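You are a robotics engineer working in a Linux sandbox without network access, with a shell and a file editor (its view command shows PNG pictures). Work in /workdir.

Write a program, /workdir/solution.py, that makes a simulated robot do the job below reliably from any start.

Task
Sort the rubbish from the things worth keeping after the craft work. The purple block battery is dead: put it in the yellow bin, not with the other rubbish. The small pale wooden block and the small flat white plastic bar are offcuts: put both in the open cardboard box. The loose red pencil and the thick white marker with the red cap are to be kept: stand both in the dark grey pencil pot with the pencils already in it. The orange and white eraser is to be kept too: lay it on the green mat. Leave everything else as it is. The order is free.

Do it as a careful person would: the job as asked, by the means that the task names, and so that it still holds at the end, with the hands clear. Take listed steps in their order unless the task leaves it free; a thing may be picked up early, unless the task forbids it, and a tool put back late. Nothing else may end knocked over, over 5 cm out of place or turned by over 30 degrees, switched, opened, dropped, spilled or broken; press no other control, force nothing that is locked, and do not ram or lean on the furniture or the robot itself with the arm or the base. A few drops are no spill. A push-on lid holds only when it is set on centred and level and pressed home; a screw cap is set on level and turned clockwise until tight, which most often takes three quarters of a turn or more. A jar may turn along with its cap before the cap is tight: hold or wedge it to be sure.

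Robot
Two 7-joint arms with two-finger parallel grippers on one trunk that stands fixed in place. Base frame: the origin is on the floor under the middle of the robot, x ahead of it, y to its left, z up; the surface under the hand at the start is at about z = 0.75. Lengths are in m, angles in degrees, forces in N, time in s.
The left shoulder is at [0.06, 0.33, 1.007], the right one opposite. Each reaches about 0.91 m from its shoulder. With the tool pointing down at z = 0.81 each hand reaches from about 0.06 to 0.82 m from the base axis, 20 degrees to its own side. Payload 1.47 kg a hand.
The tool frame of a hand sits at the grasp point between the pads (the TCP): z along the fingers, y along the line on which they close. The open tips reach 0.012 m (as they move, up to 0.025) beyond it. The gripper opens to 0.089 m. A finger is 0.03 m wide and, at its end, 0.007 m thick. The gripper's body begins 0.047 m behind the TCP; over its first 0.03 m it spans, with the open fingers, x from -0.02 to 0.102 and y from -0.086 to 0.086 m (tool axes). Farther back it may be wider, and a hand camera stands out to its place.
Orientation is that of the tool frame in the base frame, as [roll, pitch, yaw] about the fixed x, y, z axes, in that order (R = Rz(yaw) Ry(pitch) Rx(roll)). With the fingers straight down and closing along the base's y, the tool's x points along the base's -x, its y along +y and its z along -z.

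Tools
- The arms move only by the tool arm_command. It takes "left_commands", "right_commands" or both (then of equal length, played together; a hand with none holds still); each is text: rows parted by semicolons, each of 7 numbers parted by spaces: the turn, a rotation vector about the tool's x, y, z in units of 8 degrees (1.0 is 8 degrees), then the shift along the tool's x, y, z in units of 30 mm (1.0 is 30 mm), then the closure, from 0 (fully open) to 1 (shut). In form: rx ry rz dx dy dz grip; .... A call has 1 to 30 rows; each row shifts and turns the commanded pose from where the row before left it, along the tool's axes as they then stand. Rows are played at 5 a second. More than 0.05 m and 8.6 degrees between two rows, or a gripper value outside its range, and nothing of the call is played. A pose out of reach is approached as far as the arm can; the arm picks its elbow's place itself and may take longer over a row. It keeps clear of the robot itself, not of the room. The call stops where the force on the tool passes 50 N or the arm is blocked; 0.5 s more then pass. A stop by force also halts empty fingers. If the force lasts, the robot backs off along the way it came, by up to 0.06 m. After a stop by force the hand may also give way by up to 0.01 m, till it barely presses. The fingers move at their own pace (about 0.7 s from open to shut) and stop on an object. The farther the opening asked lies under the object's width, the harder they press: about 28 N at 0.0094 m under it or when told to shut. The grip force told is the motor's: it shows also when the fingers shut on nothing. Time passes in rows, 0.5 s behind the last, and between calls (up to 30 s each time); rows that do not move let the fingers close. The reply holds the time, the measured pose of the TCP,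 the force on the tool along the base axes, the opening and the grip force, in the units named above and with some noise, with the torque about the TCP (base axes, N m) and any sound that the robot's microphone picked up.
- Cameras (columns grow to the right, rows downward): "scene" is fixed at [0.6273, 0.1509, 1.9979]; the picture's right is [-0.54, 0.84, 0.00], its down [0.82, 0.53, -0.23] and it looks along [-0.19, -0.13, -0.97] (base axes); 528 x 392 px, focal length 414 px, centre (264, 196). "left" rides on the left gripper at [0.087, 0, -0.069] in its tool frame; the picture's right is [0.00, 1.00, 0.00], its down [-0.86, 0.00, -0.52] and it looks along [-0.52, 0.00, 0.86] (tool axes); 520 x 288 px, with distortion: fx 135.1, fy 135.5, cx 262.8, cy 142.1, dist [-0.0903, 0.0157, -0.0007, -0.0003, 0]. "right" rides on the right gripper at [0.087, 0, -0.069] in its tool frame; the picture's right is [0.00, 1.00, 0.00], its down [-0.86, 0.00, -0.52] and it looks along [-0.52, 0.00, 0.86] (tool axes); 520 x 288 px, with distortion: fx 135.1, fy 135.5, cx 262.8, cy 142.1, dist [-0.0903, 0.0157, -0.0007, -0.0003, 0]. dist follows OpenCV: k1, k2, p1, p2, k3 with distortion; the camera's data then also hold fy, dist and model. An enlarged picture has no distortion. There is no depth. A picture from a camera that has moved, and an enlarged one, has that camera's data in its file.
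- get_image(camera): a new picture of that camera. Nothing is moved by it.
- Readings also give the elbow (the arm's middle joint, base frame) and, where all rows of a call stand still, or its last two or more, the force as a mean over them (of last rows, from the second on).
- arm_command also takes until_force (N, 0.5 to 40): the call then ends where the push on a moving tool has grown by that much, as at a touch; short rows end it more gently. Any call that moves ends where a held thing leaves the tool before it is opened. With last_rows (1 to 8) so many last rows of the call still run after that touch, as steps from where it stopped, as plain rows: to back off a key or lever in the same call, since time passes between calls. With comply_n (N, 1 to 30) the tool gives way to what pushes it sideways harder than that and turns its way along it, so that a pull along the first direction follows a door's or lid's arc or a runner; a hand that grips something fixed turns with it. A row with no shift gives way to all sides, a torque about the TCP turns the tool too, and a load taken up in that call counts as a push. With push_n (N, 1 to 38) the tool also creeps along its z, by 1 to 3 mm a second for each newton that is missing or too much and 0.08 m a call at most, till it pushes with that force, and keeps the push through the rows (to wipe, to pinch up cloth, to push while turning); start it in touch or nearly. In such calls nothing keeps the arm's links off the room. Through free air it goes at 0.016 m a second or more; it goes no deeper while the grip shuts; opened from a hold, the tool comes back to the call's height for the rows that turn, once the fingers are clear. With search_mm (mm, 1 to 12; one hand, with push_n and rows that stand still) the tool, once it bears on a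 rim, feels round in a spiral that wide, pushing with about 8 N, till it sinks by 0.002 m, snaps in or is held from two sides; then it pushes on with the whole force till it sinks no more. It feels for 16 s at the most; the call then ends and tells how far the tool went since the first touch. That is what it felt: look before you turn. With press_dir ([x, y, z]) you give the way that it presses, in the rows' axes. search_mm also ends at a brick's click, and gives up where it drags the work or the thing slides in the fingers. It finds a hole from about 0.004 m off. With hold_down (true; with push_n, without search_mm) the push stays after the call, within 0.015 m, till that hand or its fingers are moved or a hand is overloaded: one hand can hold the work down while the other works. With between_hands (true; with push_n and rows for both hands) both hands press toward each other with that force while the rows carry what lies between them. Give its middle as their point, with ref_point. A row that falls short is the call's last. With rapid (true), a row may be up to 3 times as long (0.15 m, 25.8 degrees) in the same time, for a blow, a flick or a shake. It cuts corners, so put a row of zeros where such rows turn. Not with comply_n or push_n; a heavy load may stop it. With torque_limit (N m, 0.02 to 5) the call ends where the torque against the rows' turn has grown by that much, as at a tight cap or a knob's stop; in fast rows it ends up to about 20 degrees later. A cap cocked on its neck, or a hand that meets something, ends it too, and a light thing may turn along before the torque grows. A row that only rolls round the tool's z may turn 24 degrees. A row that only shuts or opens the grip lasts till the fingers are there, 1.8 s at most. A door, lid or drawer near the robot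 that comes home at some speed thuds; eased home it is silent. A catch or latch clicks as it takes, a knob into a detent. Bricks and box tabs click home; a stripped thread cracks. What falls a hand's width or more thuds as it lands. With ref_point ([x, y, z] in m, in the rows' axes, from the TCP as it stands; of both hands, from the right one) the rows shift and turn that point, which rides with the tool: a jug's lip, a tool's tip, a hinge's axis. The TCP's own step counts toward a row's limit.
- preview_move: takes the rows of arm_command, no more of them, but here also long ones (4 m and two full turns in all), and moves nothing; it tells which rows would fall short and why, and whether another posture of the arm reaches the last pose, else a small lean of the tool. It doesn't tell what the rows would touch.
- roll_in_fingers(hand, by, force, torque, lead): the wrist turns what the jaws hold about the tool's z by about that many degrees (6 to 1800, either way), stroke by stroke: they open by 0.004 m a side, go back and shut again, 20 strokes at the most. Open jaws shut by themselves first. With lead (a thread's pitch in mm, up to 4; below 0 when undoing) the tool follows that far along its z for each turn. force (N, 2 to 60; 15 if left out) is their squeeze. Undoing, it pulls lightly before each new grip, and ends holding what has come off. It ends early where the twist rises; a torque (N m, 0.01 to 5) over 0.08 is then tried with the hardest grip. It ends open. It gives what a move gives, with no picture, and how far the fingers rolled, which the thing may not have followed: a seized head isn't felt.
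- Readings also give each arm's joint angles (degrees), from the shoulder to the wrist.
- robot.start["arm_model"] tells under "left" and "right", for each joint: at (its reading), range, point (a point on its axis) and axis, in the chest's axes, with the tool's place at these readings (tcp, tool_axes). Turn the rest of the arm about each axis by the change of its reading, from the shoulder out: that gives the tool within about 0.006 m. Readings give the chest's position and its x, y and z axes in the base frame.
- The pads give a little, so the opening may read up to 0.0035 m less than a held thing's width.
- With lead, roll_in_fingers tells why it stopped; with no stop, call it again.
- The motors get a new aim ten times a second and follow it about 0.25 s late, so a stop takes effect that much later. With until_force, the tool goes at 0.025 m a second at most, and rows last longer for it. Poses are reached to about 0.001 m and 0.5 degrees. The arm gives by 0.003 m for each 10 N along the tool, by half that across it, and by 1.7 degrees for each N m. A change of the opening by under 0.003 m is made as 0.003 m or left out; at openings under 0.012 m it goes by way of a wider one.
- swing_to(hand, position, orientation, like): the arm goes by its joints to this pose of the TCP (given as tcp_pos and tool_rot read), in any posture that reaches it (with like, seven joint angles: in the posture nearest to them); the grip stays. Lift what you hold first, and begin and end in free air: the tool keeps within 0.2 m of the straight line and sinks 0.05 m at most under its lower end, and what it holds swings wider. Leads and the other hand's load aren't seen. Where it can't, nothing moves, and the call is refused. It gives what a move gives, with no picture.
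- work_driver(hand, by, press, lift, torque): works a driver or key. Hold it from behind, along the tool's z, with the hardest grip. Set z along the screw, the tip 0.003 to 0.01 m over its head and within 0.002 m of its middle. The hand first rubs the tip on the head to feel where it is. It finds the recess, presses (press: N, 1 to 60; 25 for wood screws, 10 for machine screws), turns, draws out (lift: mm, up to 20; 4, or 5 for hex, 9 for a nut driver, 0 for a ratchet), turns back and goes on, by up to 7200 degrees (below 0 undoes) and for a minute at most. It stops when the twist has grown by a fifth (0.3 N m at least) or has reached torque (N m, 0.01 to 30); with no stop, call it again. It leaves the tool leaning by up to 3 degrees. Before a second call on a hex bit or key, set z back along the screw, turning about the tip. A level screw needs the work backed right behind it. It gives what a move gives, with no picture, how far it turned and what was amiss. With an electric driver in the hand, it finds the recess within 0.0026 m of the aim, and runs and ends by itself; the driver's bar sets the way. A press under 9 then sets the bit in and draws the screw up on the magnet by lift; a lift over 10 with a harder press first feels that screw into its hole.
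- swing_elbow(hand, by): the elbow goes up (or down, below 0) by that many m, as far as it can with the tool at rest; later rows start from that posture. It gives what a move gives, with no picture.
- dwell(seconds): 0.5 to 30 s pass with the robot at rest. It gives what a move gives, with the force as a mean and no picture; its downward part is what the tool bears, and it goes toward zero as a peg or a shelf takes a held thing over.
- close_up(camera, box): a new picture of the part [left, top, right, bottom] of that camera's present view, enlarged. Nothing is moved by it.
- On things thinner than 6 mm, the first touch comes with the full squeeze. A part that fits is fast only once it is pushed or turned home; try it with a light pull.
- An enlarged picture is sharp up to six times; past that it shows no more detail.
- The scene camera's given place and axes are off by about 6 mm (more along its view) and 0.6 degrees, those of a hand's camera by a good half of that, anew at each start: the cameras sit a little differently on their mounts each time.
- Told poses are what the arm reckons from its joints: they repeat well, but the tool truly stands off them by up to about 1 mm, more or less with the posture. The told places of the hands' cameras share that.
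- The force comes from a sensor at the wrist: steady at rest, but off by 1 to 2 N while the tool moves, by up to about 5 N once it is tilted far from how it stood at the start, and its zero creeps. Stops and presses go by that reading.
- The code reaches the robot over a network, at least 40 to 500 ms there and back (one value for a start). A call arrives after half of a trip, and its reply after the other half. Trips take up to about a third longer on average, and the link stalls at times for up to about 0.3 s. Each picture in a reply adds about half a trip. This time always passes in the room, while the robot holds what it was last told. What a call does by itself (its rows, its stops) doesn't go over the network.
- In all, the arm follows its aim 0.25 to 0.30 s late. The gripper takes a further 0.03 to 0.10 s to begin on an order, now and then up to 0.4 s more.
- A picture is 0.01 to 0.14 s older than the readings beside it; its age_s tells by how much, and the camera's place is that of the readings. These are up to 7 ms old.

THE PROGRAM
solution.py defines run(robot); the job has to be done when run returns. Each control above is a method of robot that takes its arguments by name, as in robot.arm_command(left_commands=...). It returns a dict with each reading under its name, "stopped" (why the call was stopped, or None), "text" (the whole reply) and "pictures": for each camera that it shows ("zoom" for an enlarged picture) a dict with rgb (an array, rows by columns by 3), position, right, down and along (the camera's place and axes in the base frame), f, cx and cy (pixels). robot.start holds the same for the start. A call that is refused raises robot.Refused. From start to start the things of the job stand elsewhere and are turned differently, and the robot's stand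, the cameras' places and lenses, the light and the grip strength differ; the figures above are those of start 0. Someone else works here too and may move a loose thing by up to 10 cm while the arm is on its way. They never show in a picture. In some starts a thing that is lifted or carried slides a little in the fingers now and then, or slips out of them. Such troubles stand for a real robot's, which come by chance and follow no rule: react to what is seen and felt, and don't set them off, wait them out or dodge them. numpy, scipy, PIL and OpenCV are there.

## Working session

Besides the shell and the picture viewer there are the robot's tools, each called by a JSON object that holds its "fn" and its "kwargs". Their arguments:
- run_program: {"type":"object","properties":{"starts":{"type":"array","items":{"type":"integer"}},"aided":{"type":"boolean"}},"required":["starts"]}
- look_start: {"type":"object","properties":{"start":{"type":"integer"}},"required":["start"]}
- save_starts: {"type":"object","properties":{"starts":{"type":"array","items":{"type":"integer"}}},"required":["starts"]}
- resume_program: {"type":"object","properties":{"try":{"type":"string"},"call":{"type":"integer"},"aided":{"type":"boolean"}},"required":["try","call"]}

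Start 0 reads:
t: 0.0
left_tcp_pos: [0.3373, 0.1992, 1.1434]
left_tool_rot: [179.8, 0.0, 179.9]
left_ft_force: [0.0, 0.0, 0.0]
left_moment: [0.0, 0.0, 0.0]
left_width: 0.0888
left_finger_force: 0.1
left_joint angles: [74.6, -38.5, -30.0, 115.2, -18.5, 99.0, -132.7]
left_elbow: [0.047, 0.479, 1.265]
right_tcp_pos: [0.367, -0.1367, 1.1321]
right_tool_rot: [-180.0, 0.0, -180.0]
right_ft_force: [0.0, 0.0, 0.0]
right_moment: [0.0, 0.0, 0.0]
right_width: 0.0888
right_finger_force: 0.0
right_joint angles: [57.9, -22.5, -19.5, 110.4, -7.3, 90.9, -140.3]
right_elbow: [0.04, -0.3958, 1.2968]
chest position: [-0.0, 0.0001, 1.0069]
chest axes: [[1.0, -0.0002, 0.0], [0.0002, 1.0, 0.0], [0.0, 0.0, 1.0]]
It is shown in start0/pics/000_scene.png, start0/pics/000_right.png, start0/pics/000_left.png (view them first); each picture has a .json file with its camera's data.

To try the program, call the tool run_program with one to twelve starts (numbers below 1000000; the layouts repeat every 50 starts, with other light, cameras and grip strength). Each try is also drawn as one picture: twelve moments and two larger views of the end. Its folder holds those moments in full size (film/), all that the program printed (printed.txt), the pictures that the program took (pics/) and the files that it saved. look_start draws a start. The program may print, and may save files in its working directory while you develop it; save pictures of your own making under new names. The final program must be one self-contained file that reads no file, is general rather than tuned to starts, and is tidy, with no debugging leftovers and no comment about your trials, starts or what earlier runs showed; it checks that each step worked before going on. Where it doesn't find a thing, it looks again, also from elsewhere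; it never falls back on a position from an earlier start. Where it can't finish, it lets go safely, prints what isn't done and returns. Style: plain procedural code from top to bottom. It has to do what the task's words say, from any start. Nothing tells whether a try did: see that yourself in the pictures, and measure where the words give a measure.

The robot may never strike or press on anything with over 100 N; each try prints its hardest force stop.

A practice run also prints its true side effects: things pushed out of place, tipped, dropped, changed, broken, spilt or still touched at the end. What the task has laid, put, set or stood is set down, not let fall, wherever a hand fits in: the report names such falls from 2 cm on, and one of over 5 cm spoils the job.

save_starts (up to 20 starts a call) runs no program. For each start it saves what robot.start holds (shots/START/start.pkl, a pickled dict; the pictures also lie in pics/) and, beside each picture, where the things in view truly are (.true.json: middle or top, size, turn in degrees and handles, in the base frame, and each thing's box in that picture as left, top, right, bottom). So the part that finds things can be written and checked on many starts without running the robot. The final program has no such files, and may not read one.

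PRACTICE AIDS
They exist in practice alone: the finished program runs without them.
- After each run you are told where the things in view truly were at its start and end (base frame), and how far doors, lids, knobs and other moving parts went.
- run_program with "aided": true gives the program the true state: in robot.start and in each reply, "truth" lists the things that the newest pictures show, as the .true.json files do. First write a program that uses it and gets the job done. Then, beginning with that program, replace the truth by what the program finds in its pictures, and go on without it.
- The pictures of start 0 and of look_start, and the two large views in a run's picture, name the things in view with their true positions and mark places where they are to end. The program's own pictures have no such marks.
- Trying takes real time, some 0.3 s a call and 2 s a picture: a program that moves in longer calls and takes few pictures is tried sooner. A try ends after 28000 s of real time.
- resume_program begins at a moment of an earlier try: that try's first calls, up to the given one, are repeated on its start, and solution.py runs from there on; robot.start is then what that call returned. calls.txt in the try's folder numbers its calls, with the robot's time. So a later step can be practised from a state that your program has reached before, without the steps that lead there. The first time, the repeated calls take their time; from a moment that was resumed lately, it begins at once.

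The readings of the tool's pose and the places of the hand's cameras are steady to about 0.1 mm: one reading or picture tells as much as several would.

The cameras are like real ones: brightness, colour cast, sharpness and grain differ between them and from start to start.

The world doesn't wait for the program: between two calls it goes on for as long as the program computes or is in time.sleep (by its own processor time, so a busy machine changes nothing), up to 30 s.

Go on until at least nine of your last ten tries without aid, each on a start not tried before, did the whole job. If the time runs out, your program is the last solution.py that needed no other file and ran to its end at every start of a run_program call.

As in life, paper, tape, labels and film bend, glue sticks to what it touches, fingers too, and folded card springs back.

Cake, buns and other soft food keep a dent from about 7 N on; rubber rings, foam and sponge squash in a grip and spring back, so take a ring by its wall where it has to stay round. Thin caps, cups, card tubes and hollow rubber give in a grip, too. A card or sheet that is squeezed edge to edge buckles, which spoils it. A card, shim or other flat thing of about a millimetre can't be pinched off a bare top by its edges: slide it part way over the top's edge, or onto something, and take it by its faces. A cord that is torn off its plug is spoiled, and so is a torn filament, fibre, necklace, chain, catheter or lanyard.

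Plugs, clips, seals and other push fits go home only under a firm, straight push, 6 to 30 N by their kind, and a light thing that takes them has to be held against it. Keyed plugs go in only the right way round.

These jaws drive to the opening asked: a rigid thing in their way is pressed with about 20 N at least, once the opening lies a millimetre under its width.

```bash
cd /workdir; ls -laR . | head -50; cat start0/pics/*.json; nproc; free -g; python3 -c "import cv2, scipy, numpy; print(cv2.__version__, scipy.__version__, numpy.__version__)"; pip list 2>/dev/null
```

```text
.:
total 16
drwxr-xr-x  4 agent agent 4096 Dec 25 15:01 .
drwxr-xr-x 22 root  root  4096 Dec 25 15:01 ..
drwxr-xr-x  2 agent agent 4096 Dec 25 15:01 pics
drwxr-xr-x  3 agent agent 4096 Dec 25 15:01 start0

./pics:
total 8
drwxr-xr-x 2 agent agent 4096 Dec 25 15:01 .
drwxr-xr-x 4 agent agent 4096 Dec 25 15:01 ..

./start0:
total 12
drwxr-xr-x 3 agent agent 4096 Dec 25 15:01 .
drwxr-xr-x 4 agent agent 4096 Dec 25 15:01 ..
drwxr-xr-x 2 agent agent 4096 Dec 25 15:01 pics

./start0/pics:
total 812
drwxr-xr-x 2 agent agent   4096 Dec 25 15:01 .
drwxr-xr-x 3 agent agent   4096 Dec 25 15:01 ..
-rw-r--r-- 1 agent agent    273 Jan  1  1970 000_left.json
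-rw-r--r-- 1 agent agent 225771 Jan  1  1970 000_left.png
-rw-r--r-- 1 agent agent    277 Jan  1  1970 000_right.json
-rw-r--r-- 1 agent agent 215058 Jan  1  1970 000_right.png
-rw-r--r-- 1 agent agent    195 Jan  1  1970 000_scene.json
-rw-r--r-- 1 agent agent 363459 Jan  1  1970 000_scene.png
{"position": [0.251, 0.2003, 1.2134], "right": [0.0013, 1.0, 0.003], "down": [0.8555, -0.0028, 0.5178], "along": [0.5178, 0.0019, -0.8555], "f": 135.1, "cx": 262.8, "cy": 142.1, "fy": 135.5, "dist": [-0.0903, 0.0157, -0.0007, -0.0003, 0], "model": "radial", "age_s": 0.027}{"position": [0.2806, -0.1365, 1.2016], "right": [0.0006, 1.0, 0.0003], "down": [0.8557, -0.0006, 0.5174], "along": [0.5174, -0.0001, -0.8557], "f": 135.1, "cx": 262.8, "cy": 142.1, "fy": 135.5, "dist": [-0.0903, 0.0157, -0.0007, -0.0003, 0], "model": "radial", "age_s": 0.026}{"position": [0.6273, 0.1509, 1.9979], "right": [-0.5449, 0.8385, 0.0], "down": [0.8156, 0.53, -0.232], "along": [-0.1946, -0.1264, -0.9727], "f": 414.1, "cx": 264.0, "cy": 196.0, "age_s": 0.059}2
               total        used        free      shared  buff/cache   available
Mem:               3           0           3           0           0           3
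Swap:              0           0           0
4.12.0 1.16.1 2.3.5
```

View /workdir/start0/pics/000_scene.png

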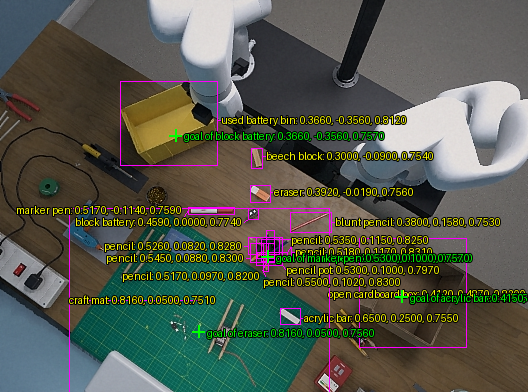

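View /workdir/start0/pics/000_right.png

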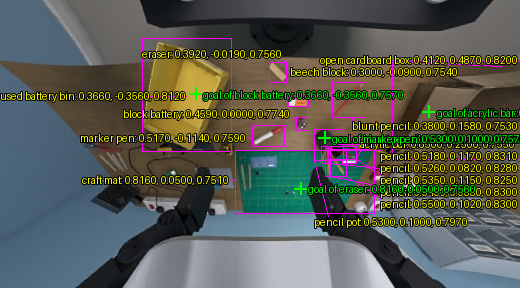

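View /workdir/start0/pics/000_left.png

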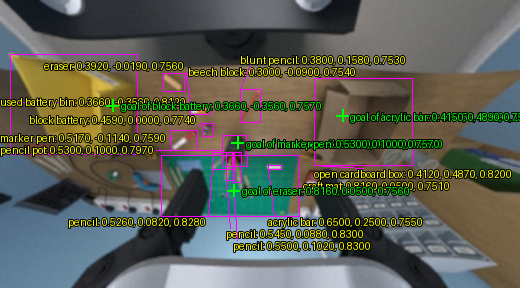

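{"fn": "save_starts", "kwargs": {"starts": [0,1,2,3,4,5,6,7,8,9,10,11,12,13,14,15,16,17,18,19]}}

```text
shots/0: start.pkl, pics/000_scene.true.json, pics/000_right.true.json, pics/000_left.true.json
shots/1: start.pkl, pics/000_scene.true.json, pics/000_right.true.json, pics/000_left.true.json
shots/2: start.pkl, pics/000_scene.true.json, pics/000_right.true.json, pics/000_left.true.json
shots/3: start.pkl, pics/000_scene.true.json, pics/000_right.true.json, pics/000_left.true.json
shots/4: start.pkl, pics/000_scene.true.json, pics/000_right.true.json, pics/000_left.true.json
shots/5: start.pkl, pics/000_scene.true.json, pics/000_right.true.json, pics/000_left.true.json
shots/6: start.pkl, pics/000_scene.true.json, pics/000_right.true.json, pics/000_left.true.json
shots/7: start.pkl, pics/000_scene.true.json, pics/000_right.true.json, pics/000_left.true.json
shots/8: start.pkl, pics/000_scene.true.json, pics/000_right.true.json, pics/000_left.true.json
shots/9: start.pkl, pics/000_scene.true.json, pics/000_right.true.json, pics/000_left.true.json
shots/10: start.pkl, pics/000_scene.true.json, pics/000_right.true.json, pics/000_left.true.json
shots/11: start.pkl, pics/000_scene.true.json, pics/000_right.true.json, pics/000_left.true.json
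shots/12: start.pkl, pics/000_scene.true.json, pics/000_right.true.json, pics/000_left.true.json
shots/13: start.pkl, pics/000_scene.true.json, pics/000_right.true.json, pics/000_left.true.json
shots/14: start.pkl, pics/000_scene.true.json, pics/000_right.true.json, pics/000_left.true.json
shots/15: start.pkl, pics/000_scene.true.json, pics/000_right.true.json, pics/000_left.true.json
shots/16: start.pkl, pics/000_scene.true.json, pics/000_right.true.json, pics/000_left.true.json
shots/17: start.pkl, pics/000_scene.true.json, pics/000_right.true.json, pics/000_left.true.json
shots/18: start.pkl, pics/000_scene.true.json, pics/000_right.true.json, pics/000_left.true.json
shots/19: start.pkl, pics/000_scene.true.json, pics/000_right.true.json, pics/000_left.true.json
```

```bash
cd /workdir; ls -R shots | head -30; cat shots/0/pics/*scene.true.json
```

```text
shots:
0
1
10
11
12
13
14
15
16
17
18
19
2
3
4
5
6
7
8
9

shots/0:
pics
start.pkl

shots/0/pics:
000_left.json
000_left.png
000_left.true.json
{"time_s": 0.0, "things": [{"name": "block battery", "centre": [0.459, 0.0, 0.774], "size": [0.026, 0.018, 0.049], "yaw": 153.0, "tilt": 0, "foot_top_z": [0.75, 0.799], "box": [248, 208, 258, 219]}, {"name": "used battery bin", "centre": [0.366, -0.356, 0.812], "size": [0.15, 0.235, 0.125], "yaw": -122.0, "tilt": 0, "foot_top_z": [0.75, 0.875], "handles": [[0.269, -0.295, 0.815]], "box": [120, 81, 217, 165]}, {"name": "beech block", "centre": [0.3, -0.09, 0.754], "size": [0.06, 0.018, 0.009], "yaw": 48.0, "tilt": 0, "foot_top_z": [0.75, 0.759], "box": [251, 148, 262, 168]}, {"name": "open cardboard box", "centre": [0.412, 0.487, 0.82], "size": [0.208, 0.247, 0.14], "yaw": -88.0, "tilt": 0, "foot_top_z": [0.75, 0.89], "box": [359, 238, 466, 347]}, {"name": "acrylic bar", "centre":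 [0.65, 0.25, 0.755], "size": [0.06, 0.016, 0.005], "yaw": -90.0, "tilt": 0, "foot_top_z": [0.753, 0.758], "box": [280, 308, 300, 324]}, {"name": "eraser", "centre": [0.392, -0.019, 0.756], "size": [0.062, 0.022, 0.012], "yaw": -90.0, "tilt": 0, "foot_top_z": [0.75, 0.762], "box": [250, 185, 270, 202]}, {"name": "craft mat", "centre": [0.816, 0.05, 0.751], "size": [0.6, 0.45, 0.003], "yaw": -90.0, "tilt": 0, "foot_top_z": [0.75, 0.753], "box": [69, 208, 329, 392]}, {"name": "blunt pencil", "centre": [0.38, 0.158, 0.753], "size": [0.138, 0.008, 0.007], "yaw": 147.0, "tilt": 0, "foot_top_z": [0.75, 0.757], "box": [290, 212, 331, 232]}, {"name": "pencil pot", "centre": [0.53, 0.1, 0.797], "size": [0.072, 0.072, 0.095], "yaw": -90.0, "tilt": 0, "foot_top_z": [0.75, 0.845], "box": [256, 237, 282, 265]}, {"name": "marker pen", "centre": [0.517, -0.114, 0.759], "size": [0.135, 0.02, 0.018], "yaw": 123.0, "tilt": 0, "foot_top_z": [0.75, 0.768], "box": [188, 207, 234, 214]}, {"name": "pencil", "centre": [0.518, 0.117, 0.831], "size": [0.175, 0.008, 0.007], "yaw": 153.0, "tilt": 111, "foot_top_z": [0.753, 0.909], "box": [261, 239, 291, 261]}, {"name": "pencil", "centre": [0.517, 0.097, 0.82], "size": [0.15, 0.008, 0.007], "yaw": -132.0, "tilt": 119, "foot_top_z": [0.754, 0.887], "box": [266, 230, 274, 262]}, {"name": "pencil", "centre": [0.526, 0.082, 0.828], "size": [0.168, 0.008, 0.007], "yaw": -76.0, "tilt": 116, "foot_top_z": [0.753, 0.902], "box": [248, 237, 279, 254]}, {"name": "pencil", "centre": [0.535, 0.115, 0.825], "size": [0.16, 0.008, 0.007], "yaw": 107.0, "tilt": 119, "foot_top_z": [0.754, 0.896], "box": [257, 252, 287, 258]}, {"name": "pencil", "centre": [0.545, 0.088, 0.83], "size": [0.172, 0.008, 0.007], "yaw": -13.0, "tilt": 117, "foot_top_z": [0.753, 0.906], "box":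 [250, 243, 274, 262]}, {"name": "pencil", "centre": [0.55, 0.102, 0.83], "size": [0.172, 0.008, 0.007], "yaw": 38.0, "tilt": 114, "foot_top_z": [0.753, 0.906], "box": [263, 243, 268, 271]}]}
```

{"fn": "save_starts", "kwargs": {"starts": [20,21,22,23,24,25,26,27,28,29,30,31,32,33,34,35,36,37,38,39]}}

```text
shots/20: start.pkl, pics/000_scene.true.json, pics/000_right.true.json, pics/000_left.true.json
shots/21: start.pkl, pics/000_scene.true.json, pics/000_right.true.json, pics/000_left.true.json
shots/22: start.pkl, pics/000_scene.true.json, pics/000_right.true.json, pics/000_left.true.json
shots/23: start.pkl, pics/000_scene.true.json, pics/000_right.true.json, pics/000_left.true.json
shots/24: start.pkl, pics/000_scene.true.json, pics/000_right.true.json, pics/000_left.true.json
shots/25: start.pkl, pics/000_scene.true.json, pics/000_right.true.json, pics/000_left.true.json
shots/26: start.pkl, pics/000_scene.true.json, pics/000_right.true.json, pics/000_left.true.json
shots/27: start.pkl, pics/000_scene.true.json, pics/000_right.true.json, pics/000_left.true.json
shots/28: start.pkl, pics/000_scene.true.json, pics/000_right.true.json, pics/000_left.true.json
shots/29: start.pkl, pics/000_scene.true.json, pics/000_right.true.json, pics/000_left.true.json
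shots/30: start.pkl, pics/000_scene.true.json, pics/000_right.true.json, pics/000_left.true.json
shots/31: start.pkl, pics/000_scene.true.json, pics/000_right.true.json, pics/000_left.true.json
shots/32: start.pkl, pics/000_scene.true.json, pics/000_right.true.json, pics/000_left.true.json
shots/33: start.pkl, pics/000_scene.true.json, pics/000_right.true.json, pics/000_left.true.json
shots/34: start.pkl, pics/000_scene.true.json, pics/000_right.true.json, pics/000_left.true.json
shots/35: start.pkl, pics/000_scene.true.json, pics/000_right.true.json, pics/000_left.true.json
shots/36: start.pkl, pics/000_scene.true.json, pics/000_right.true.json, pics/000_left.true.json
shots/37: start.pkl, pics/000_scene.true.json, pics/000_right.true.json, pics/000_left.true.json
shots/38: start.pkl, pics/000_scene.true.json, pics/000_right.true.json, pics/000_left.true.json
shots/39: start.pkl, pics/000_scene.true.json, pics/000_right.true.json, pics/000_left.true.json
```

```bash
cd /workdir; python3 -c "
import pickle, json
s=pickle.load(open('shots/0/start.pkl','rb'))
for k,v in s.items():
    if k=='pictures':
        for c,p in v.items(): print(c,{a:(b if a!='rgb' else b.shape) for a,b in p.items()})
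    else: print(k,repr(v))
"
python3 -c "
import cv2, numpy as np, pickle
for b in range(2):
  ims=[]
  for i in range(b*6,b*6+6):
    s=pickle.load(open(f'/workdir/shots/{i}/start.pkl','rb'))
    im=cv2.resize(s['pictures']['scene']['rgb'][:,:,::-1],None,fx=1.25,fy=1.25,interpolation=cv2.INTER_CUBIC)
    cv2.putText(im,str(i),(5,25),0,0.9,(0,255,255),2)
    ims.append(im)
  cv2.imwrite(f'/workdir/pics/m{b}.png',np.vstack([np.hstack(ims[:3]),np.hstack(ims[3:])]))
"
```

```text
stopped None
text 't: 0.0\nleft_tcp_pos: [0.3373, 0.1992, 1.1434]\nleft_tool_rot: [179.8, 0.0, 179.9]\nleft_ft_force: [0.0, 0.0, 0.0]\nleft_moment: [0.0, 0.0, 0.0]\nleft_width: 0.0888\nleft_finger_force: 0.1\nleft_joint angles: [74.6, -38.5, -30.0, 115.2, -18.5, 99.0, -132.7]\nleft_elbow: [0.047, 0.479, 1.265]\nright_tcp_pos: [0.367, -0.1367, 1.1321]\nright_tool_rot: [-180.0, 0.0, -180.0]\nright_ft_force: [0.0, 0.0, 0.0]\nright_moment: [0.0, 0.0, 0.0]\nright_width: 0.0888\nright_finger_force: 0.0\nright_joint angles: [57.9, -22.5, -19.5, 110.4, -7.3, 90.9, -140.3]\nright_elbow: [0.04, -0.3958, 1.2968]\nchest position: [-0.0, 0.0001, 1.0069]\nchest axes: [[1.0, -0.0002, 0.0], [0.0002, 1.0, 0.0], [0.0, 0.0, 1.0]]'
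t 0.0
left_tcp_pos [0.3373, 0.1992, 1.1434]
left_tool_rot [179.8, 0.0, 179.9]
left_ft_force [0.0, 0.0, 0.0]
left_moment [0.0, 0.0, 0.0]
left_width 0.0888
left_finger_force 0.1
left_joint angles [74.6, -38.5, -30.0, 115.2, -18.5, 99.0, -132.7]
left_elbow [0.047, 0.479, 1.265]
right_tcp_pos [0.367, -0.1367, 1.1321]
right_tool_rot [-180.0, 0.0, -180.0]
right_ft_force [0.0, 0.0, 0.0]
right_moment [0.0, 0.0, 0.0]
right_width 0.0888
right_finger_force 0.0
right_joint angles [57.9, -22.5, -19.5, 110.4, -7.3, 90.9, -140.3]
right_elbow [0.04, -0.3958, 1.2968]
chest position [-0.0, 0.0001, 1.0069]
chest axes [[1.0, -0.0002, 0.0], [0.0002, 1.0, 0.0], [0.0, 0.0, 1.0]]
scene {'position': array([0.6273, 0.1509, 1.9979]), 'right': array([-0.5449,  0.8385,  0.    ]), 'down': array([ 0.8156,  0.53  , -0.232 ]), 'along': array([-0.1946, -0.1264, -0.9727]), 'f': 414.1, 'cx': 264.0, 'cy': 196.0, 'age_s': 0.059, 'rgb': (392, 528, 3)}
right {'position': array([ 0.2806, -0.1365,  1.2016]), 'right': array([6.e-04, 1.e+00, 3.e-04]), 'down': array([ 8.557e-01, -6.000e-04,  5.174e-01]), 'along': array([ 5.174e-01, -1.000e-04, -8.557e-01]), 'f': 135.1, 'cx': 262.8, 'cy': 142.1, 'fy': 135.5, 'dist': array([-0.0903,  0.0157, -0.0007, -0.0003,  0.    ]), 'model': 'radial', 'age_s': 0.026, 'rgb': (288, 520, 3)}
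left {'position': array([0.251 , 0.2003, 1.2134]), 'right': array([0.0013, 1.    , 0.003 ]), 'down': array([ 0.8555, -0.0028,  0.5178]), 'along': array([ 0.5178,  0.0019, -0.8555]), 'f': 135.1, 'cx': 262.8, 'cy': 142.1, 'fy': 135.5, 'dist': array([-0.0903,  0.0157, -0.0007, -0.0003,  0.    ]), 'model': 'radial', 'age_s': 0.027, 'rgb': (288, 520, 3)}
arm_model {'left': {'at': [74.63, -38.51, -30.01, 115.18, -18.5, 99.02, -132.74], 'range': [[-175.0, 175.0], [-116.0, 118.0], [-175.0, 175.0], [-3.0, 181.0], [-175.0, 175.0], [-95.0, 178.0], [-175.0, 175.0]], 'point': [[0.06, 0.33, 0.0], [0.06, 0.33, 0.0], [0.0117, 0.5059, 0.2293], [0.0464, 0.4786, 0.2576], [0.2859, 0.2546, 0.3833], [0.2859, 0.2546, 0.3833], [0.3374, 0.199, 0.2862]], 'axis': [[0.0, 0.0, -1.0], [0.9642, 0.265, 0.0], [0.165, -0.6003, -0.7825], [0.7312, 0.6069, -0.3114], [-0.6692, 0.7268, -0.1549], [0.7354, 0.6776, 0.0022], [-0.0004, -0.0028, 1.0]], 'slides': [False, False, False, False, False, False, False], 'tcp': [0.3375, 0.1994, 0.1364], 'tool_axes': [[-1.0, 0.0014, -0.0004], [0.0014, 1.0, 0.0028], [0.0004, 0.0028, -1.0]]}, 'right': {'at': [57.91, -22.49, -19.49, 110.41, -7.34, 90.88, -140.3], 'range': [[-175.0, 175.0], [-116.0, 118.0], [-175.0, 175.0], [-3.0, 181.0], [-175.0, 175.0], [-95.0, 178.0], [-175.0, 175.0]], 'point': [[0.06, -0.33, 0.0], [0.06, -0.33, 0.0], [0.0005, -0.4249, 0.2707], [0.0396, -0.3955, 0.2897], [0.3085, -0.1852, 0.3719], [0.3085, -0.1852, 0.3719], [0.367, -0.1366, 0.2749]], 'axis': [[0.0, 0.0, 1.0], [-0.8472, 0.5312, 0.0], [-0.2032, -0.324, 0.924], [-0.6349, 0.762, 0.1276], [0.7694, 0.6385, 0.0157], [-0.6386, 0.7695, -0.0001], [0.0003, 0.0002, -1.0]], 'slides': [False, False, False, False, False, False, False], 'tcp': [0.3671, -0.1366, 0.1251], 'tool_axes': [[-1.0, 0.0003, -0.0003],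 [0.0003, 1.0, 0.0002], [0.0003, 0.0002, -1.0]]}}
```

View /workdir/pics/m0.png

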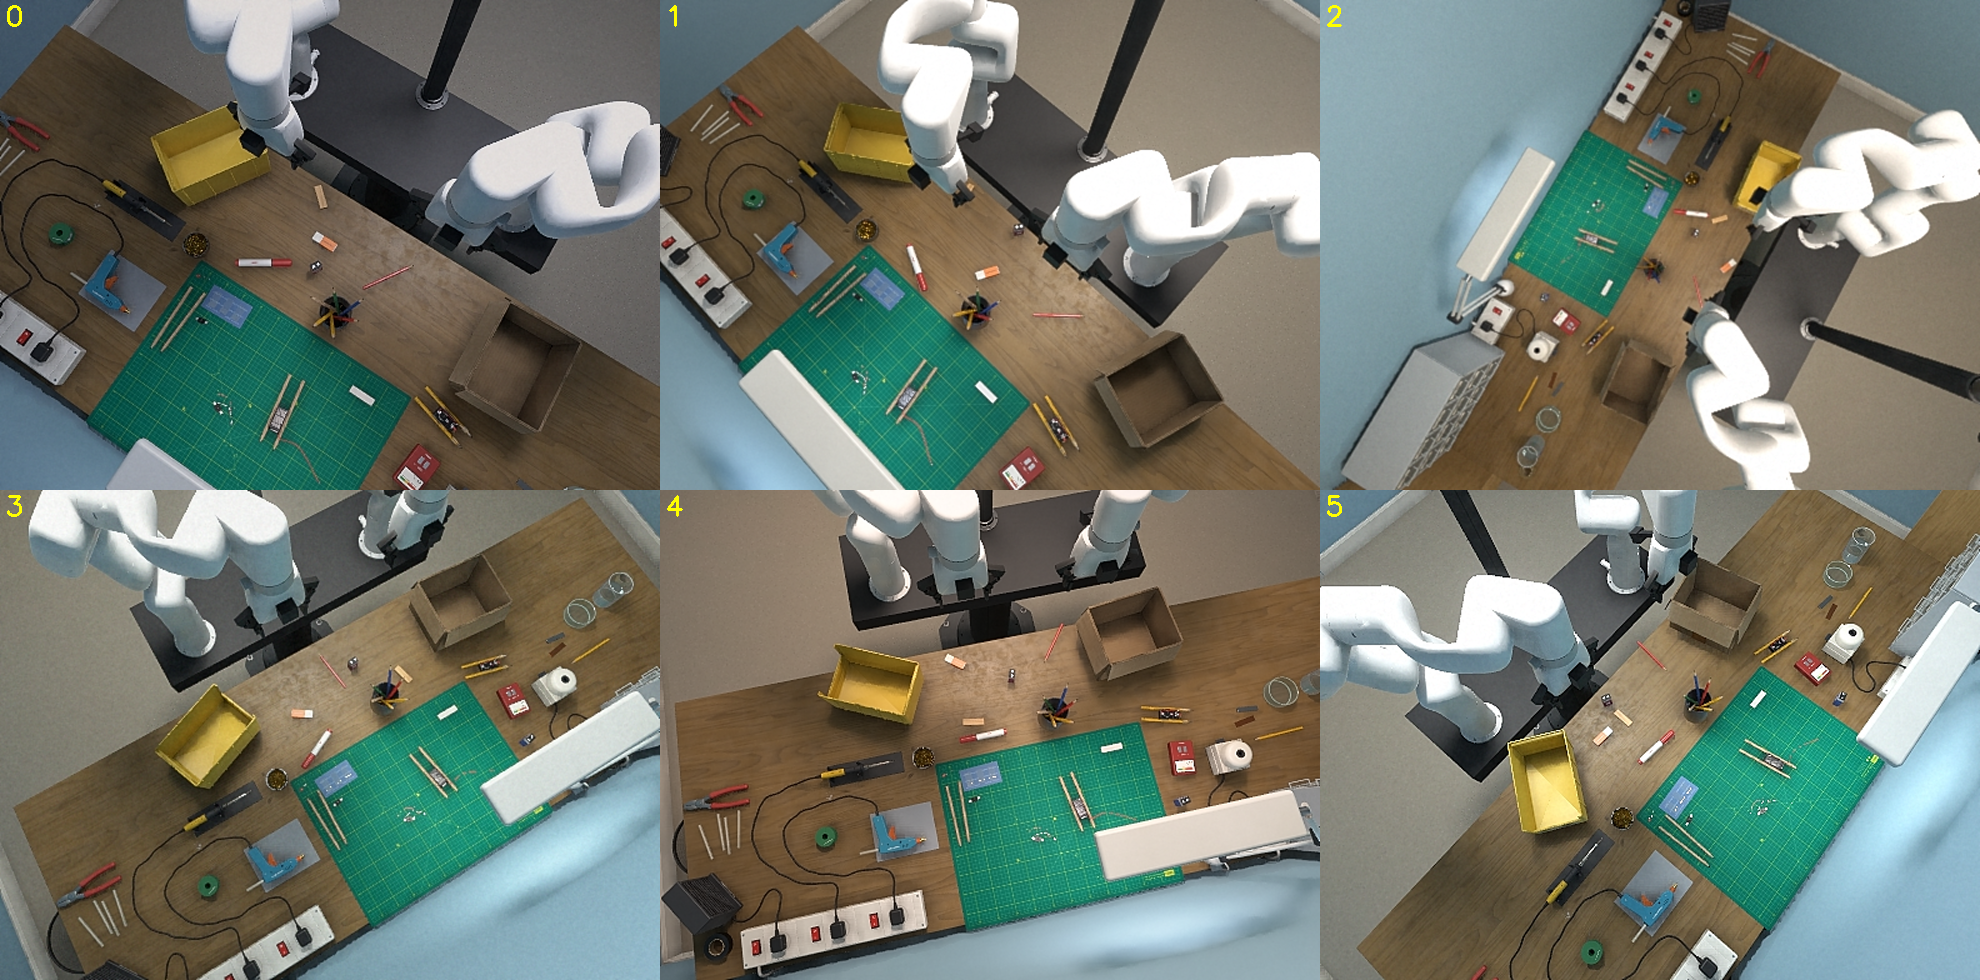

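View /workdir/pics/m1.png

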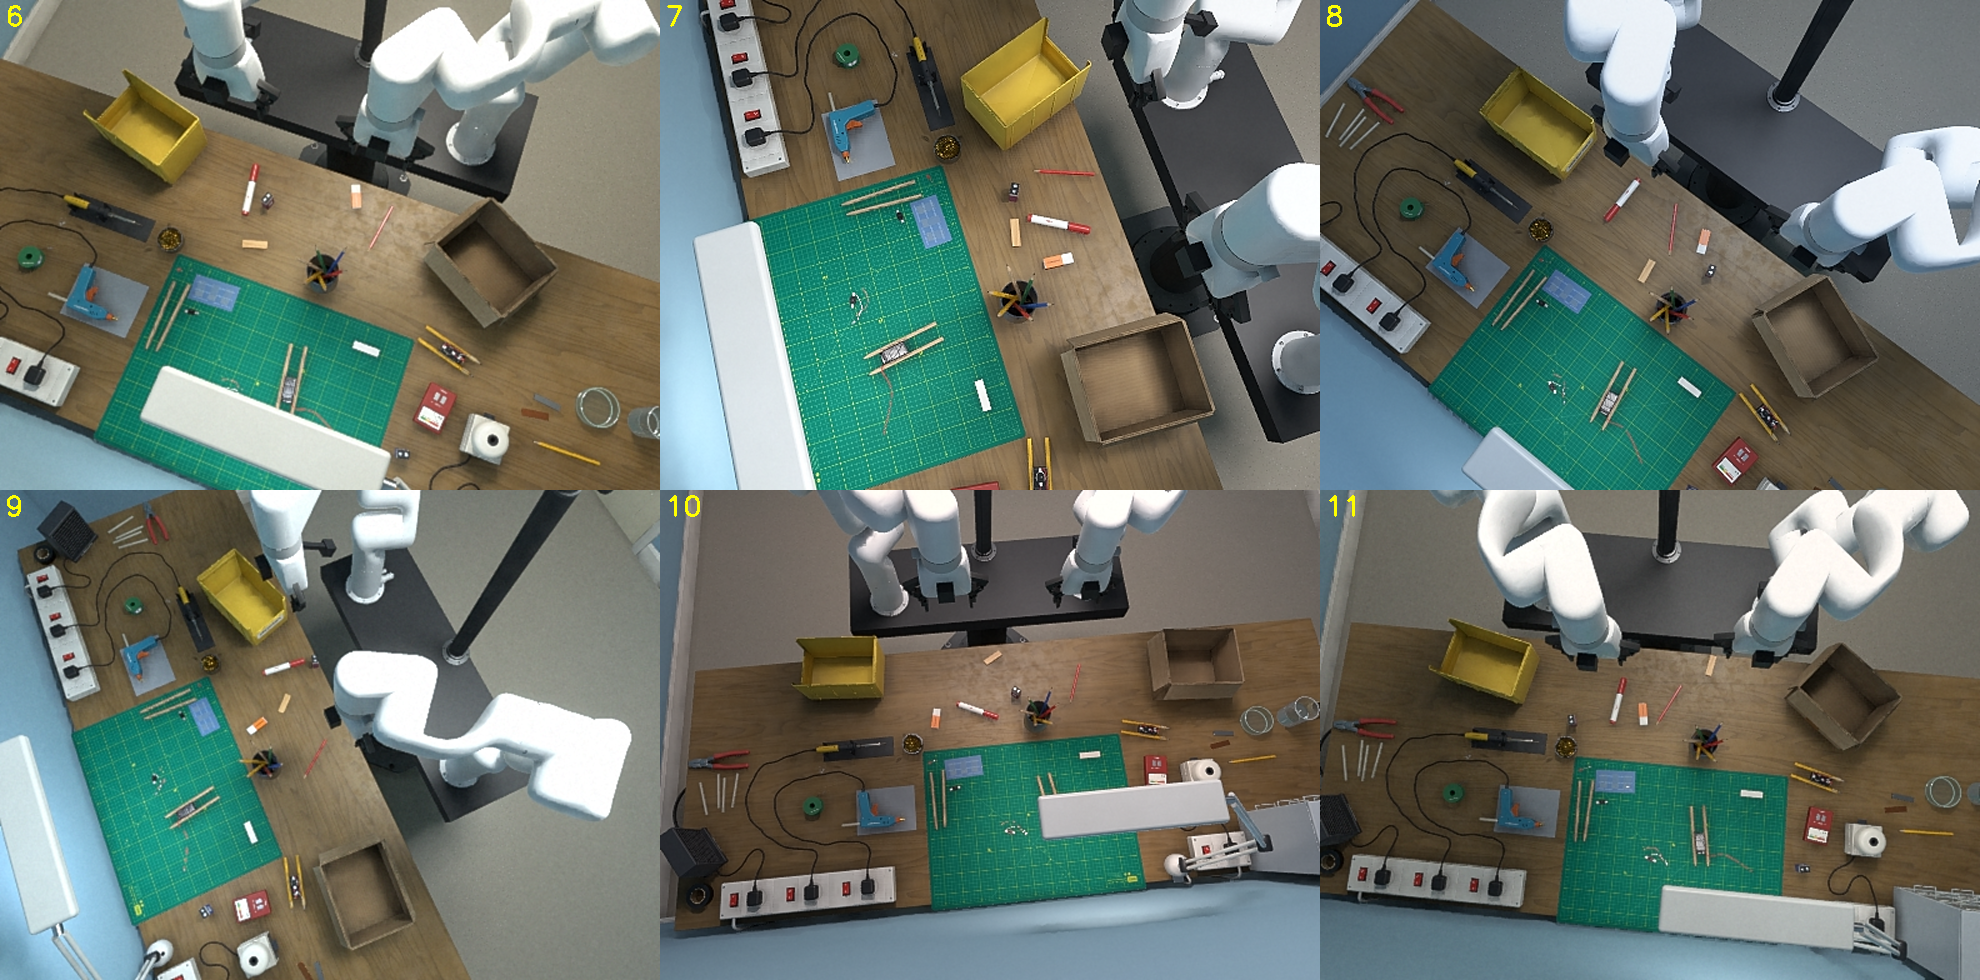

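```bash
cd /workdir; cat > tl.py <<'E'
import json,pickle,numpy as np
def truth(i):
    d={}
    for c in ('scene','left','right'):
        for t in json.load(open(f'/workdir/shots/{i}/pics/000_{c}.true.json'))['things']:
            if t['name']=='pencil':
                d.setdefault('pencil',{})[tuple(t['centre'])]=t
            else: d.setdefault(t['name'],t)
    d['pencil']=list(d.get('pencil',{}).values())
    return d
def start(i): return pickle.load(open(f'/workdir/shots/{i}/start.pkl','rb'))
E
python3 -c "
from tl import *
names=set()
for i in range(40): names|=set(truth(i))
print(names)
for n in sorted(names-{'pencil'}):
  print(n)
  for i in range(40):
    t=truth(i).get(n)
    if i<12 or t is None: print('  ',i,t and (t['centre'],t['size'],t['yaw'],t['tilt']))
  a=np.array([truth(i)[n]['centre']+truth(i)[n]['size']+[truth(i)[n]['yaw']] for i in range(40) if n in truth(i)])
  print(a.min(0),a.max(0))
"
```

```text
{'eraser', 'used battery bin', 'beech block', 'acrylic bar', 'craft mat', 'blunt pencil', 'open cardboard box', 'pencil pot', 'block battery', 'marker pen', 'pencil'}
acrylic bar
   0 ([0.65, 0.25, 0.755], [0.06, 0.016, 0.005], -90.0, 0)
   1 ([0.6, 0.25, 0.755], [0.06, 0.016, 0.005], -90.0, 0)
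   2 ([0.65, 0.25, 0.755], [0.06, 0.016, 0.005], -90.0, 0)
   3 ([0.65, 0.2, 0.755], [0.06, 0.016, 0.005], -90.0, 0)
   4 ([0.7, 0.2, 0.755], [0.06, 0.016, 0.005], -90.0, 0)
   5 ([0.65, 0.25, 0.755], [0.06, 0.016, 0.005], -90.0, 0)
   6 ([0.65, 0.25, 0.755], [0.06, 0.016, 0.005], -90.0, 0)
   7 ([0.7, 0.2, 0.755], [0.06, 0.016, 0.005], -90.0, 0)
   8 ([0.65, 0.25, 0.755], [0.06, 0.016, 0.005], -90.0, 0)
   9 ([0.7, 0.25, 0.755], [0.06, 0.016, 0.005], -90.0, 0)
   10 ([0.65, 0.25, 0.755], [0.06, 0.016, 0.005], -90.0, 0)
   11 ([0.6, 0.3, 0.755], [0.06, 0.016, 0.005], -90.0, 0)
[ 6.00e-01  2.00e-01  7.55e-01  6.00e-02  1.60e-02  5.00e-03 -9.00e+01] [ 7.00e-01  3.00e-01  7.55e-01  6.00e-02  1.60e-02  5.00e-03 -9.00e+01]
beech block
   0 ([0.3, -0.09, 0.754], [0.06, 0.018, 0.009], 48.0, 0)
   1 ([0.254, -0.161, 0.754], [0.06, 0.018, 0.009], -166.0, 0)
   2 ([0.403, -0.192, 0.754], [0.06, 0.018, 0.009], -133.0, 0)
   3 ([0.485, 0.152, 0.754], [0.06, 0.018, 0.009], 13.0, 0)
   4 ([0.545, -0.168, 0.754], [0.06, 0.018, 0.009], 80.0, 0)
   5 ([0.379, -0.052, 0.754], [0.06, 0.018, 0.009], 177.0, 0)
   6 ([0.508, -0.084, 0.754], [0.06, 0.018, 0.009], -74.0, 0)
   7 ([0.535, -0.101, 0.754], [0.06, 0.018, 0.009], 77.0, 0)
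   8 ([0.49, -0.003, 0.754], [0.06, 0.018, 0.009], -171.0, 0)
   9 ([0.461, -0.064, 0.754], [0.06, 0.018, 0.009], -136.0, 0)
   10 ([0.308, -0.009, 0.754], [0.06, 0.018, 0.009], 121.0, 0)
   11 ([0.246, 0.159, 0.754], [0.06, 0.018, 0.009], 169.0, 0)
[ 2.33e-01 -2.26e-01  7.54e-01  6.00e-02  1.80e-02  9.00e-03 -1.71e+02] [5.45e-01 2.25e-01 7.54e-01 6.00e-02 1.80e-02 9.00e-03 1.77e+02]
block battery
   0 ([0.459, 0.0, 0.774], [0.026, 0.018, 0.049], 153.0, 0)
   1 ([0.236, 0.021, 0.774], [0.026, 0.018, 0.049], -33.0, 0)
   2 ([0.458, -0.097, 0.774], [0.026, 0.018, 0.049], 95.0, 0)
   3 ([0.385, 0.035, 0.774], [0.026, 0.018, 0.049], 95.0, 0)
   4 ([0.439, -0.033, 0.774], [0.026, 0.018, 0.049], 163.0, 0)
   5 ([0.31, -0.045, 0.774], [0.026, 0.018, 0.049], -114.0, 0)
   6 ([0.399, -0.093, 0.774], [0.026, 0.018, 0.049], -16.0, 0)
   7 ([0.512, -0.183, 0.774], [0.026, 0.018, 0.049], 63.0, 0)
   8 ([0.396, 0.123, 0.774], [0.026, 0.018, 0.049], -163.0, 0)
   9 ([0.322, -0.145, 0.774], [0.026, 0.018, 0.049], -103.0, 0)
   10 ([0.438, 0.05, 0.774], [0.026, 0.018, 0.049], 48.0, 0)
   11 ([0.445, -0.215, 0.774], [0.026, 0.018, 0.049], -166.0, 0)
[ 2.22e-01 -3.74e-01  7.74e-01  2.60e-02  1.80e-02  4.90e-02 -1.72e+02] [5.42e-01 1.23e-01 7.74e-01 2.60e-02 1.80e-02 4.90e-02 1.68e+02]
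blunt pencil
   0 ([0.38, 0.158, 0.753], [0.138, 0.008, 0.007], 147.0, 0)
   1 ([0.33, 0.255, 0.753], [0.138, 0.008, 0.007], 132.0, 0)
   2 ([0.336, 0.097, 0.753], [0.138, 0.008, 0.007], 133.0, 0)
   3 ([0.364, -0.025, 0.753], [0.138, 0.008, 0.007], -174.0, 0)
   4 ([0.359, 0.113, 0.753], [0.138, 0.008, 0.007], -37.0, 0)
   5 ([0.315, 0.159, 0.753], [0.138, 0.008, 0.007], -9.0, 0)
   6 ([0.367, 0.187, 0.753], [0.138, 0.008, 0.007], -8.0, 0)
   7 ([0.392, -0.202, 0.753], [0.138, 0.008, 0.007], -21.0, 0)
   8 ([0.368, -0.014, 0.753], [0.138, 0.008, 0.007], 30.0, 0)
   9 ([0.448, 0.133, 0.753], [0.138, 0.008, 0.007], 37.0, 0)
   10 ([0.419, 0.239, 0.753], [0.138, 0.008, 0.007], -21.0, 0)
   11 ([0.374, 0.048, 0.753], [0.138, 0.008, 0.007], -27.0, 0)
[ 2.59e-01 -2.02e-01  7.53e-01  1.38e-01  8.00e-03  7.00e-03 -1.74e+02] [4.48e-01 2.55e-01 7.53e-01 1.38e-01 8.00e-03 7.00e-03 1.71e+02]
craft mat
   0 ([0.816, 0.05, 0.751], [0.6, 0.45, 0.003], -90.0, 0)
   1 ([0.766, 0.05, 0.751], [0.6, 0.45, 0.003], -90.0, 0)
   2 ([0.816, 0.05, 0.751], [0.6, 0.45, 0.003], -90.0, 0)
   3 ([0.816, 0.0, 0.751], [0.6, 0.45, 0.003], -90.0, 0)
   4 ([0.866, 0.0, 0.751], [0.6, 0.45, 0.003], -90.0, 0)
   5 ([0.816, 0.05, 0.751], [0.6, 0.45, 0.003], -90.0, 0)
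   6 ([0.816, 0.05, 0.751], [0.6, 0.45, 0.003], -90.0, 0)
   7 ([0.866, 0.0, 0.751], [0.6, 0.45, 0.003], -90.0, 0)
   8 ([0.816, 0.05, 0.751], [0.6, 0.45, 0.003], -90.0, 0)
   9 ([0.866, 0.05, 0.751], [0.6, 0.45, 0.003], -90.0, 0)
   10 ([0.816, 0.05, 0.751], [0.6, 0.45, 0.003], -90.0, 0)
   11 ([0.766, 0.1, 0.751], [0.6, 0.45, 0.003], -90.0, 0)
[ 7.66e-01  0.00e+00  7.51e-01  6.00e-01  4.50e-01  3.00e-03 -9.00e+01] [ 8.66e-01  1.00e-01  7.51e-01  6.00e-01  4.50e-01  3.00e-03 -9.00e+01]
eraser
   0 ([0.392, -0.019, 0.756], [0.062, 0.022, 0.012], -90.0, 0)
   1 ([0.379, 0.041, 0.756], [0.062, 0.022, 0.012], -29.0, 0)
   2 ([0.289, -0.05, 0.756], [0.062, 0.022, 0.012], -113.0, 0)
   3 ([0.438, -0.169, 0.756], [0.062, 0.022, 0.012], 56.0, 0)
   4 ([0.357, -0.184, 0.756], [0.062, 0.022, 0.012], -129.0, 0)
   5 ([0.371, -0.132, 0.756], [0.062, 0.022, 0.012], 86.0, 0)
   6 ([0.307, 0.104, 0.756], [0.062, 0.022, 0.012], -158.0, 0)
   7 ([0.468, -0.015, 0.756], [0.062, 0.022, 0.012], 176.0, 0)
   8 ([0.345, 0.065, 0.756], [0.062, 0.022, 0.012], 22.0, 0)
   9 ([0.565, -0.033, 0.756], [0.062, 0.022, 0.012], 14.0, 0)
   10 ([0.493, -0.202, 0.756], [0.062, 0.022, 0.012], 169.0, 0)
   11 ([0.405, -0.021, 0.756], [0.062, 0.022, 0.012], 9.0, 0)
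[ 2.53e-01 -2.81e-01  7.56e-01  6.20e-02  2.20e-02  1.20e-02 -1.58e+02] [5.65e-01 1.04e-01 7.56e-01 6.20e-02 2.20e-02 1.20e-02 1.77e+02]
marker pen
   0 ([0.517, -0.114, 0.759], [0.135, 0.02, 0.018], 123.0, 0)
   1 ([0.499, -0.106, 0.759], [0.135, 0.02, 0.018], 65.0, 0)
   2 ([0.51, -0.16, 0.759], [0.135, 0.02, 0.018], 22.0, 0)
   3 ([0.549, -0.185, 0.759], [0.135, 0.02, 0.018], -65.0, 0)
   4 ([0.59, -0.15, 0.759], [0.135, 0.02, 0.018], -90.0, 0)
   5 ([0.512, -0.059, 0.759], [0.135, 0.02, 0.018], 84.0, 0)
   6 ([0.38, -0.147, 0.759], [0.135, 0.02, 0.018], -169.0, 0)
   7 ([0.441, -0.09, 0.759], [0.135, 0.02, 0.018], 150.0, 0)
   8 ([0.383, -0.164, 0.759], [0.135, 0.02, 0.018], 0.0, 0)
   9 ([0.416, -0.174, 0.759], [0.135, 0.02, 0.018], 174.0, 0)
   10 ([0.481, -0.073, 0.759], [0.135, 0.02, 0.018], 65.0, 0)
   11 ([0.373, -0.094, 0.759], [0.135, 0.02, 0.018], 172.0, 0)
[ 3.72e-01 -2.74e-01  7.59e-01  1.35e-01  2.00e-02  1.80e-02 -1.69e+02] [5.96e-01 7.60e-02 7.59e-01 1.35e-01 2.00e-02 1.80e-02 1.75e+02]
open cardboard box
   0 ([0.412, 0.487, 0.82], [0.208, 0.247, 0.14], -88.0, 0)
   1 ([0.318, 0.535, 0.82], [0.208, 0.247, 0.14], -109.0, 0)
   2 ([0.385, 0.469, 0.82], [0.208, 0.247, 0.14], -174.0, 0)
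   3 ([0.396, 0.387, 0.82], [0.208, 0.247, 0.14], 175.0, 0)
   4 ([0.407, 0.303, 0.82], [0.208, 0.247, 0.14], 6.0, 0)
   5 ([0.372, 0.376, 0.82], [0.208, 0.247, 0.14], -79.0, 0)
   6 ([0.382, 0.44, 0.82], [0.208, 0.247, 0.14], -31.0, 0)
   7 ([0.417, 0.257, 0.82], [0.208, 0.247, 0.14], -93.0, 0)
   8 ([0.381, 0.4, 0.82], [0.208, 0.247, 0.14], 157.0, 0)
   9 ([0.474, 0.513, 0.82], [0.208, 0.247, 0.14], -3.0, 0)
   10 ([0.421, 0.58, 0.82], [0.208, 0.247, 0.14], -4.0, 0)
   11 ([0.322, 0.511, 0.82], [0.208, 0.247, 0.14], 141.0, 0)
[ 3.08e-01  2.57e-01  8.20e-01  2.08e-01  2.47e-01  1.40e-01 -1.76e+02] [4.74e-01 5.96e-01 8.20e-01 2.08e-01 2.47e-01 1.40e-01 1.79e+02]
pencil pot
   0 ([0.53, 0.1, 0.797], [0.072, 0.072, 0.095], -90.0, 0)
   1 ([0.48, 0.1, 0.797], [0.072, 0.072, 0.095], -90.0, 0)
   2 ([0.53, 0.1, 0.797], [0.072, 0.072, 0.095], -90.0, 0)
   3 ([0.53, 0.05, 0.797], [0.072, 0.072, 0.095], -90.0, 0)
   4 ([0.58, 0.05, 0.797], [0.072, 0.072, 0.095], -90.0, 0)
   5 ([0.53, 0.1, 0.797], [0.072, 0.072, 0.095], -90.0, 0)
   6 ([0.53, 0.1, 0.797], [0.072, 0.072, 0.095], -90.0, 0)
   7 ([0.58, 0.05, 0.797], [0.072, 0.072, 0.095], -90.0, 0)
   8 ([0.53, 0.1, 0.797], [0.072, 0.072, 0.095], -90.0, 0)
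   9 ([0.58, 0.1, 0.797], [0.072, 0.072, 0.095], -90.0, 0)
   10 ([0.53, 0.1, 0.797], [0.072, 0.072, 0.095], -90.0, 0)
   11 ([0.48, 0.15, 0.797], [0.072, 0.072, 0.095], -90.0, 0)
[ 4.80e-01  5.00e-02  7.97e-01  7.20e-02  7.20e-02  9.50e-02 -9.00e+01] [ 5.80e-01  1.50e-01  7.97e-01  7.20e-02  7.20e-02  9.50e-02 -9.00e+01]
used battery bin
   0 ([0.366, -0.356, 0.812], [0.15, 0.235, 0.125], -122.0, 0)
   1 ([0.332, -0.42, 0.812], [0.15, 0.235, 0.125], -147.0, 0)
   2 ([0.328, -0.382, 0.812], [0.15, 0.235, 0.125], -175.0, 0)
   3 ([0.387, -0.424, 0.812], [0.15, 0.235, 0.125], -159.0, 0)
   4 ([0.402, -0.416, 0.812], [0.15, 0.235, 0.125], -26.0, 0)
   5 ([0.364, -0.331, 0.812], [0.15, 0.235, 0.125], 55.0, 0)
   6 ([0.336, -0.429, 0.812], [0.15, 0.235, 0.125], -15.0, 0)
   7 ([0.421, -0.397, 0.812], [0.15, 0.235, 0.125], -68.0, 0)
   8 ([0.365, -0.429, 0.812], [0.15, 0.235, 0.125], -179.0, 0)
   9 ([0.442, -0.41, 0.812], [0.15, 0.235, 0.125], -161.0, 0)
   10 ([0.328, -0.47, 0.812], [0.15, 0.235, 0.125], -4.0, 0)
   11 ([0.312, -0.46, 0.812], [0.15, 0.235, 0.125], -13.0, 0)
[ 3.03e-01 -5.89e-01  8.12e-01  1.50e-01  2.35e-01  1.25e-01 -1.80e+02] [ 4.46e-01 -2.67e-01  8.12e-01  1.50e-01  2.35e-01  1.25e-01  1.74e+02]
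```

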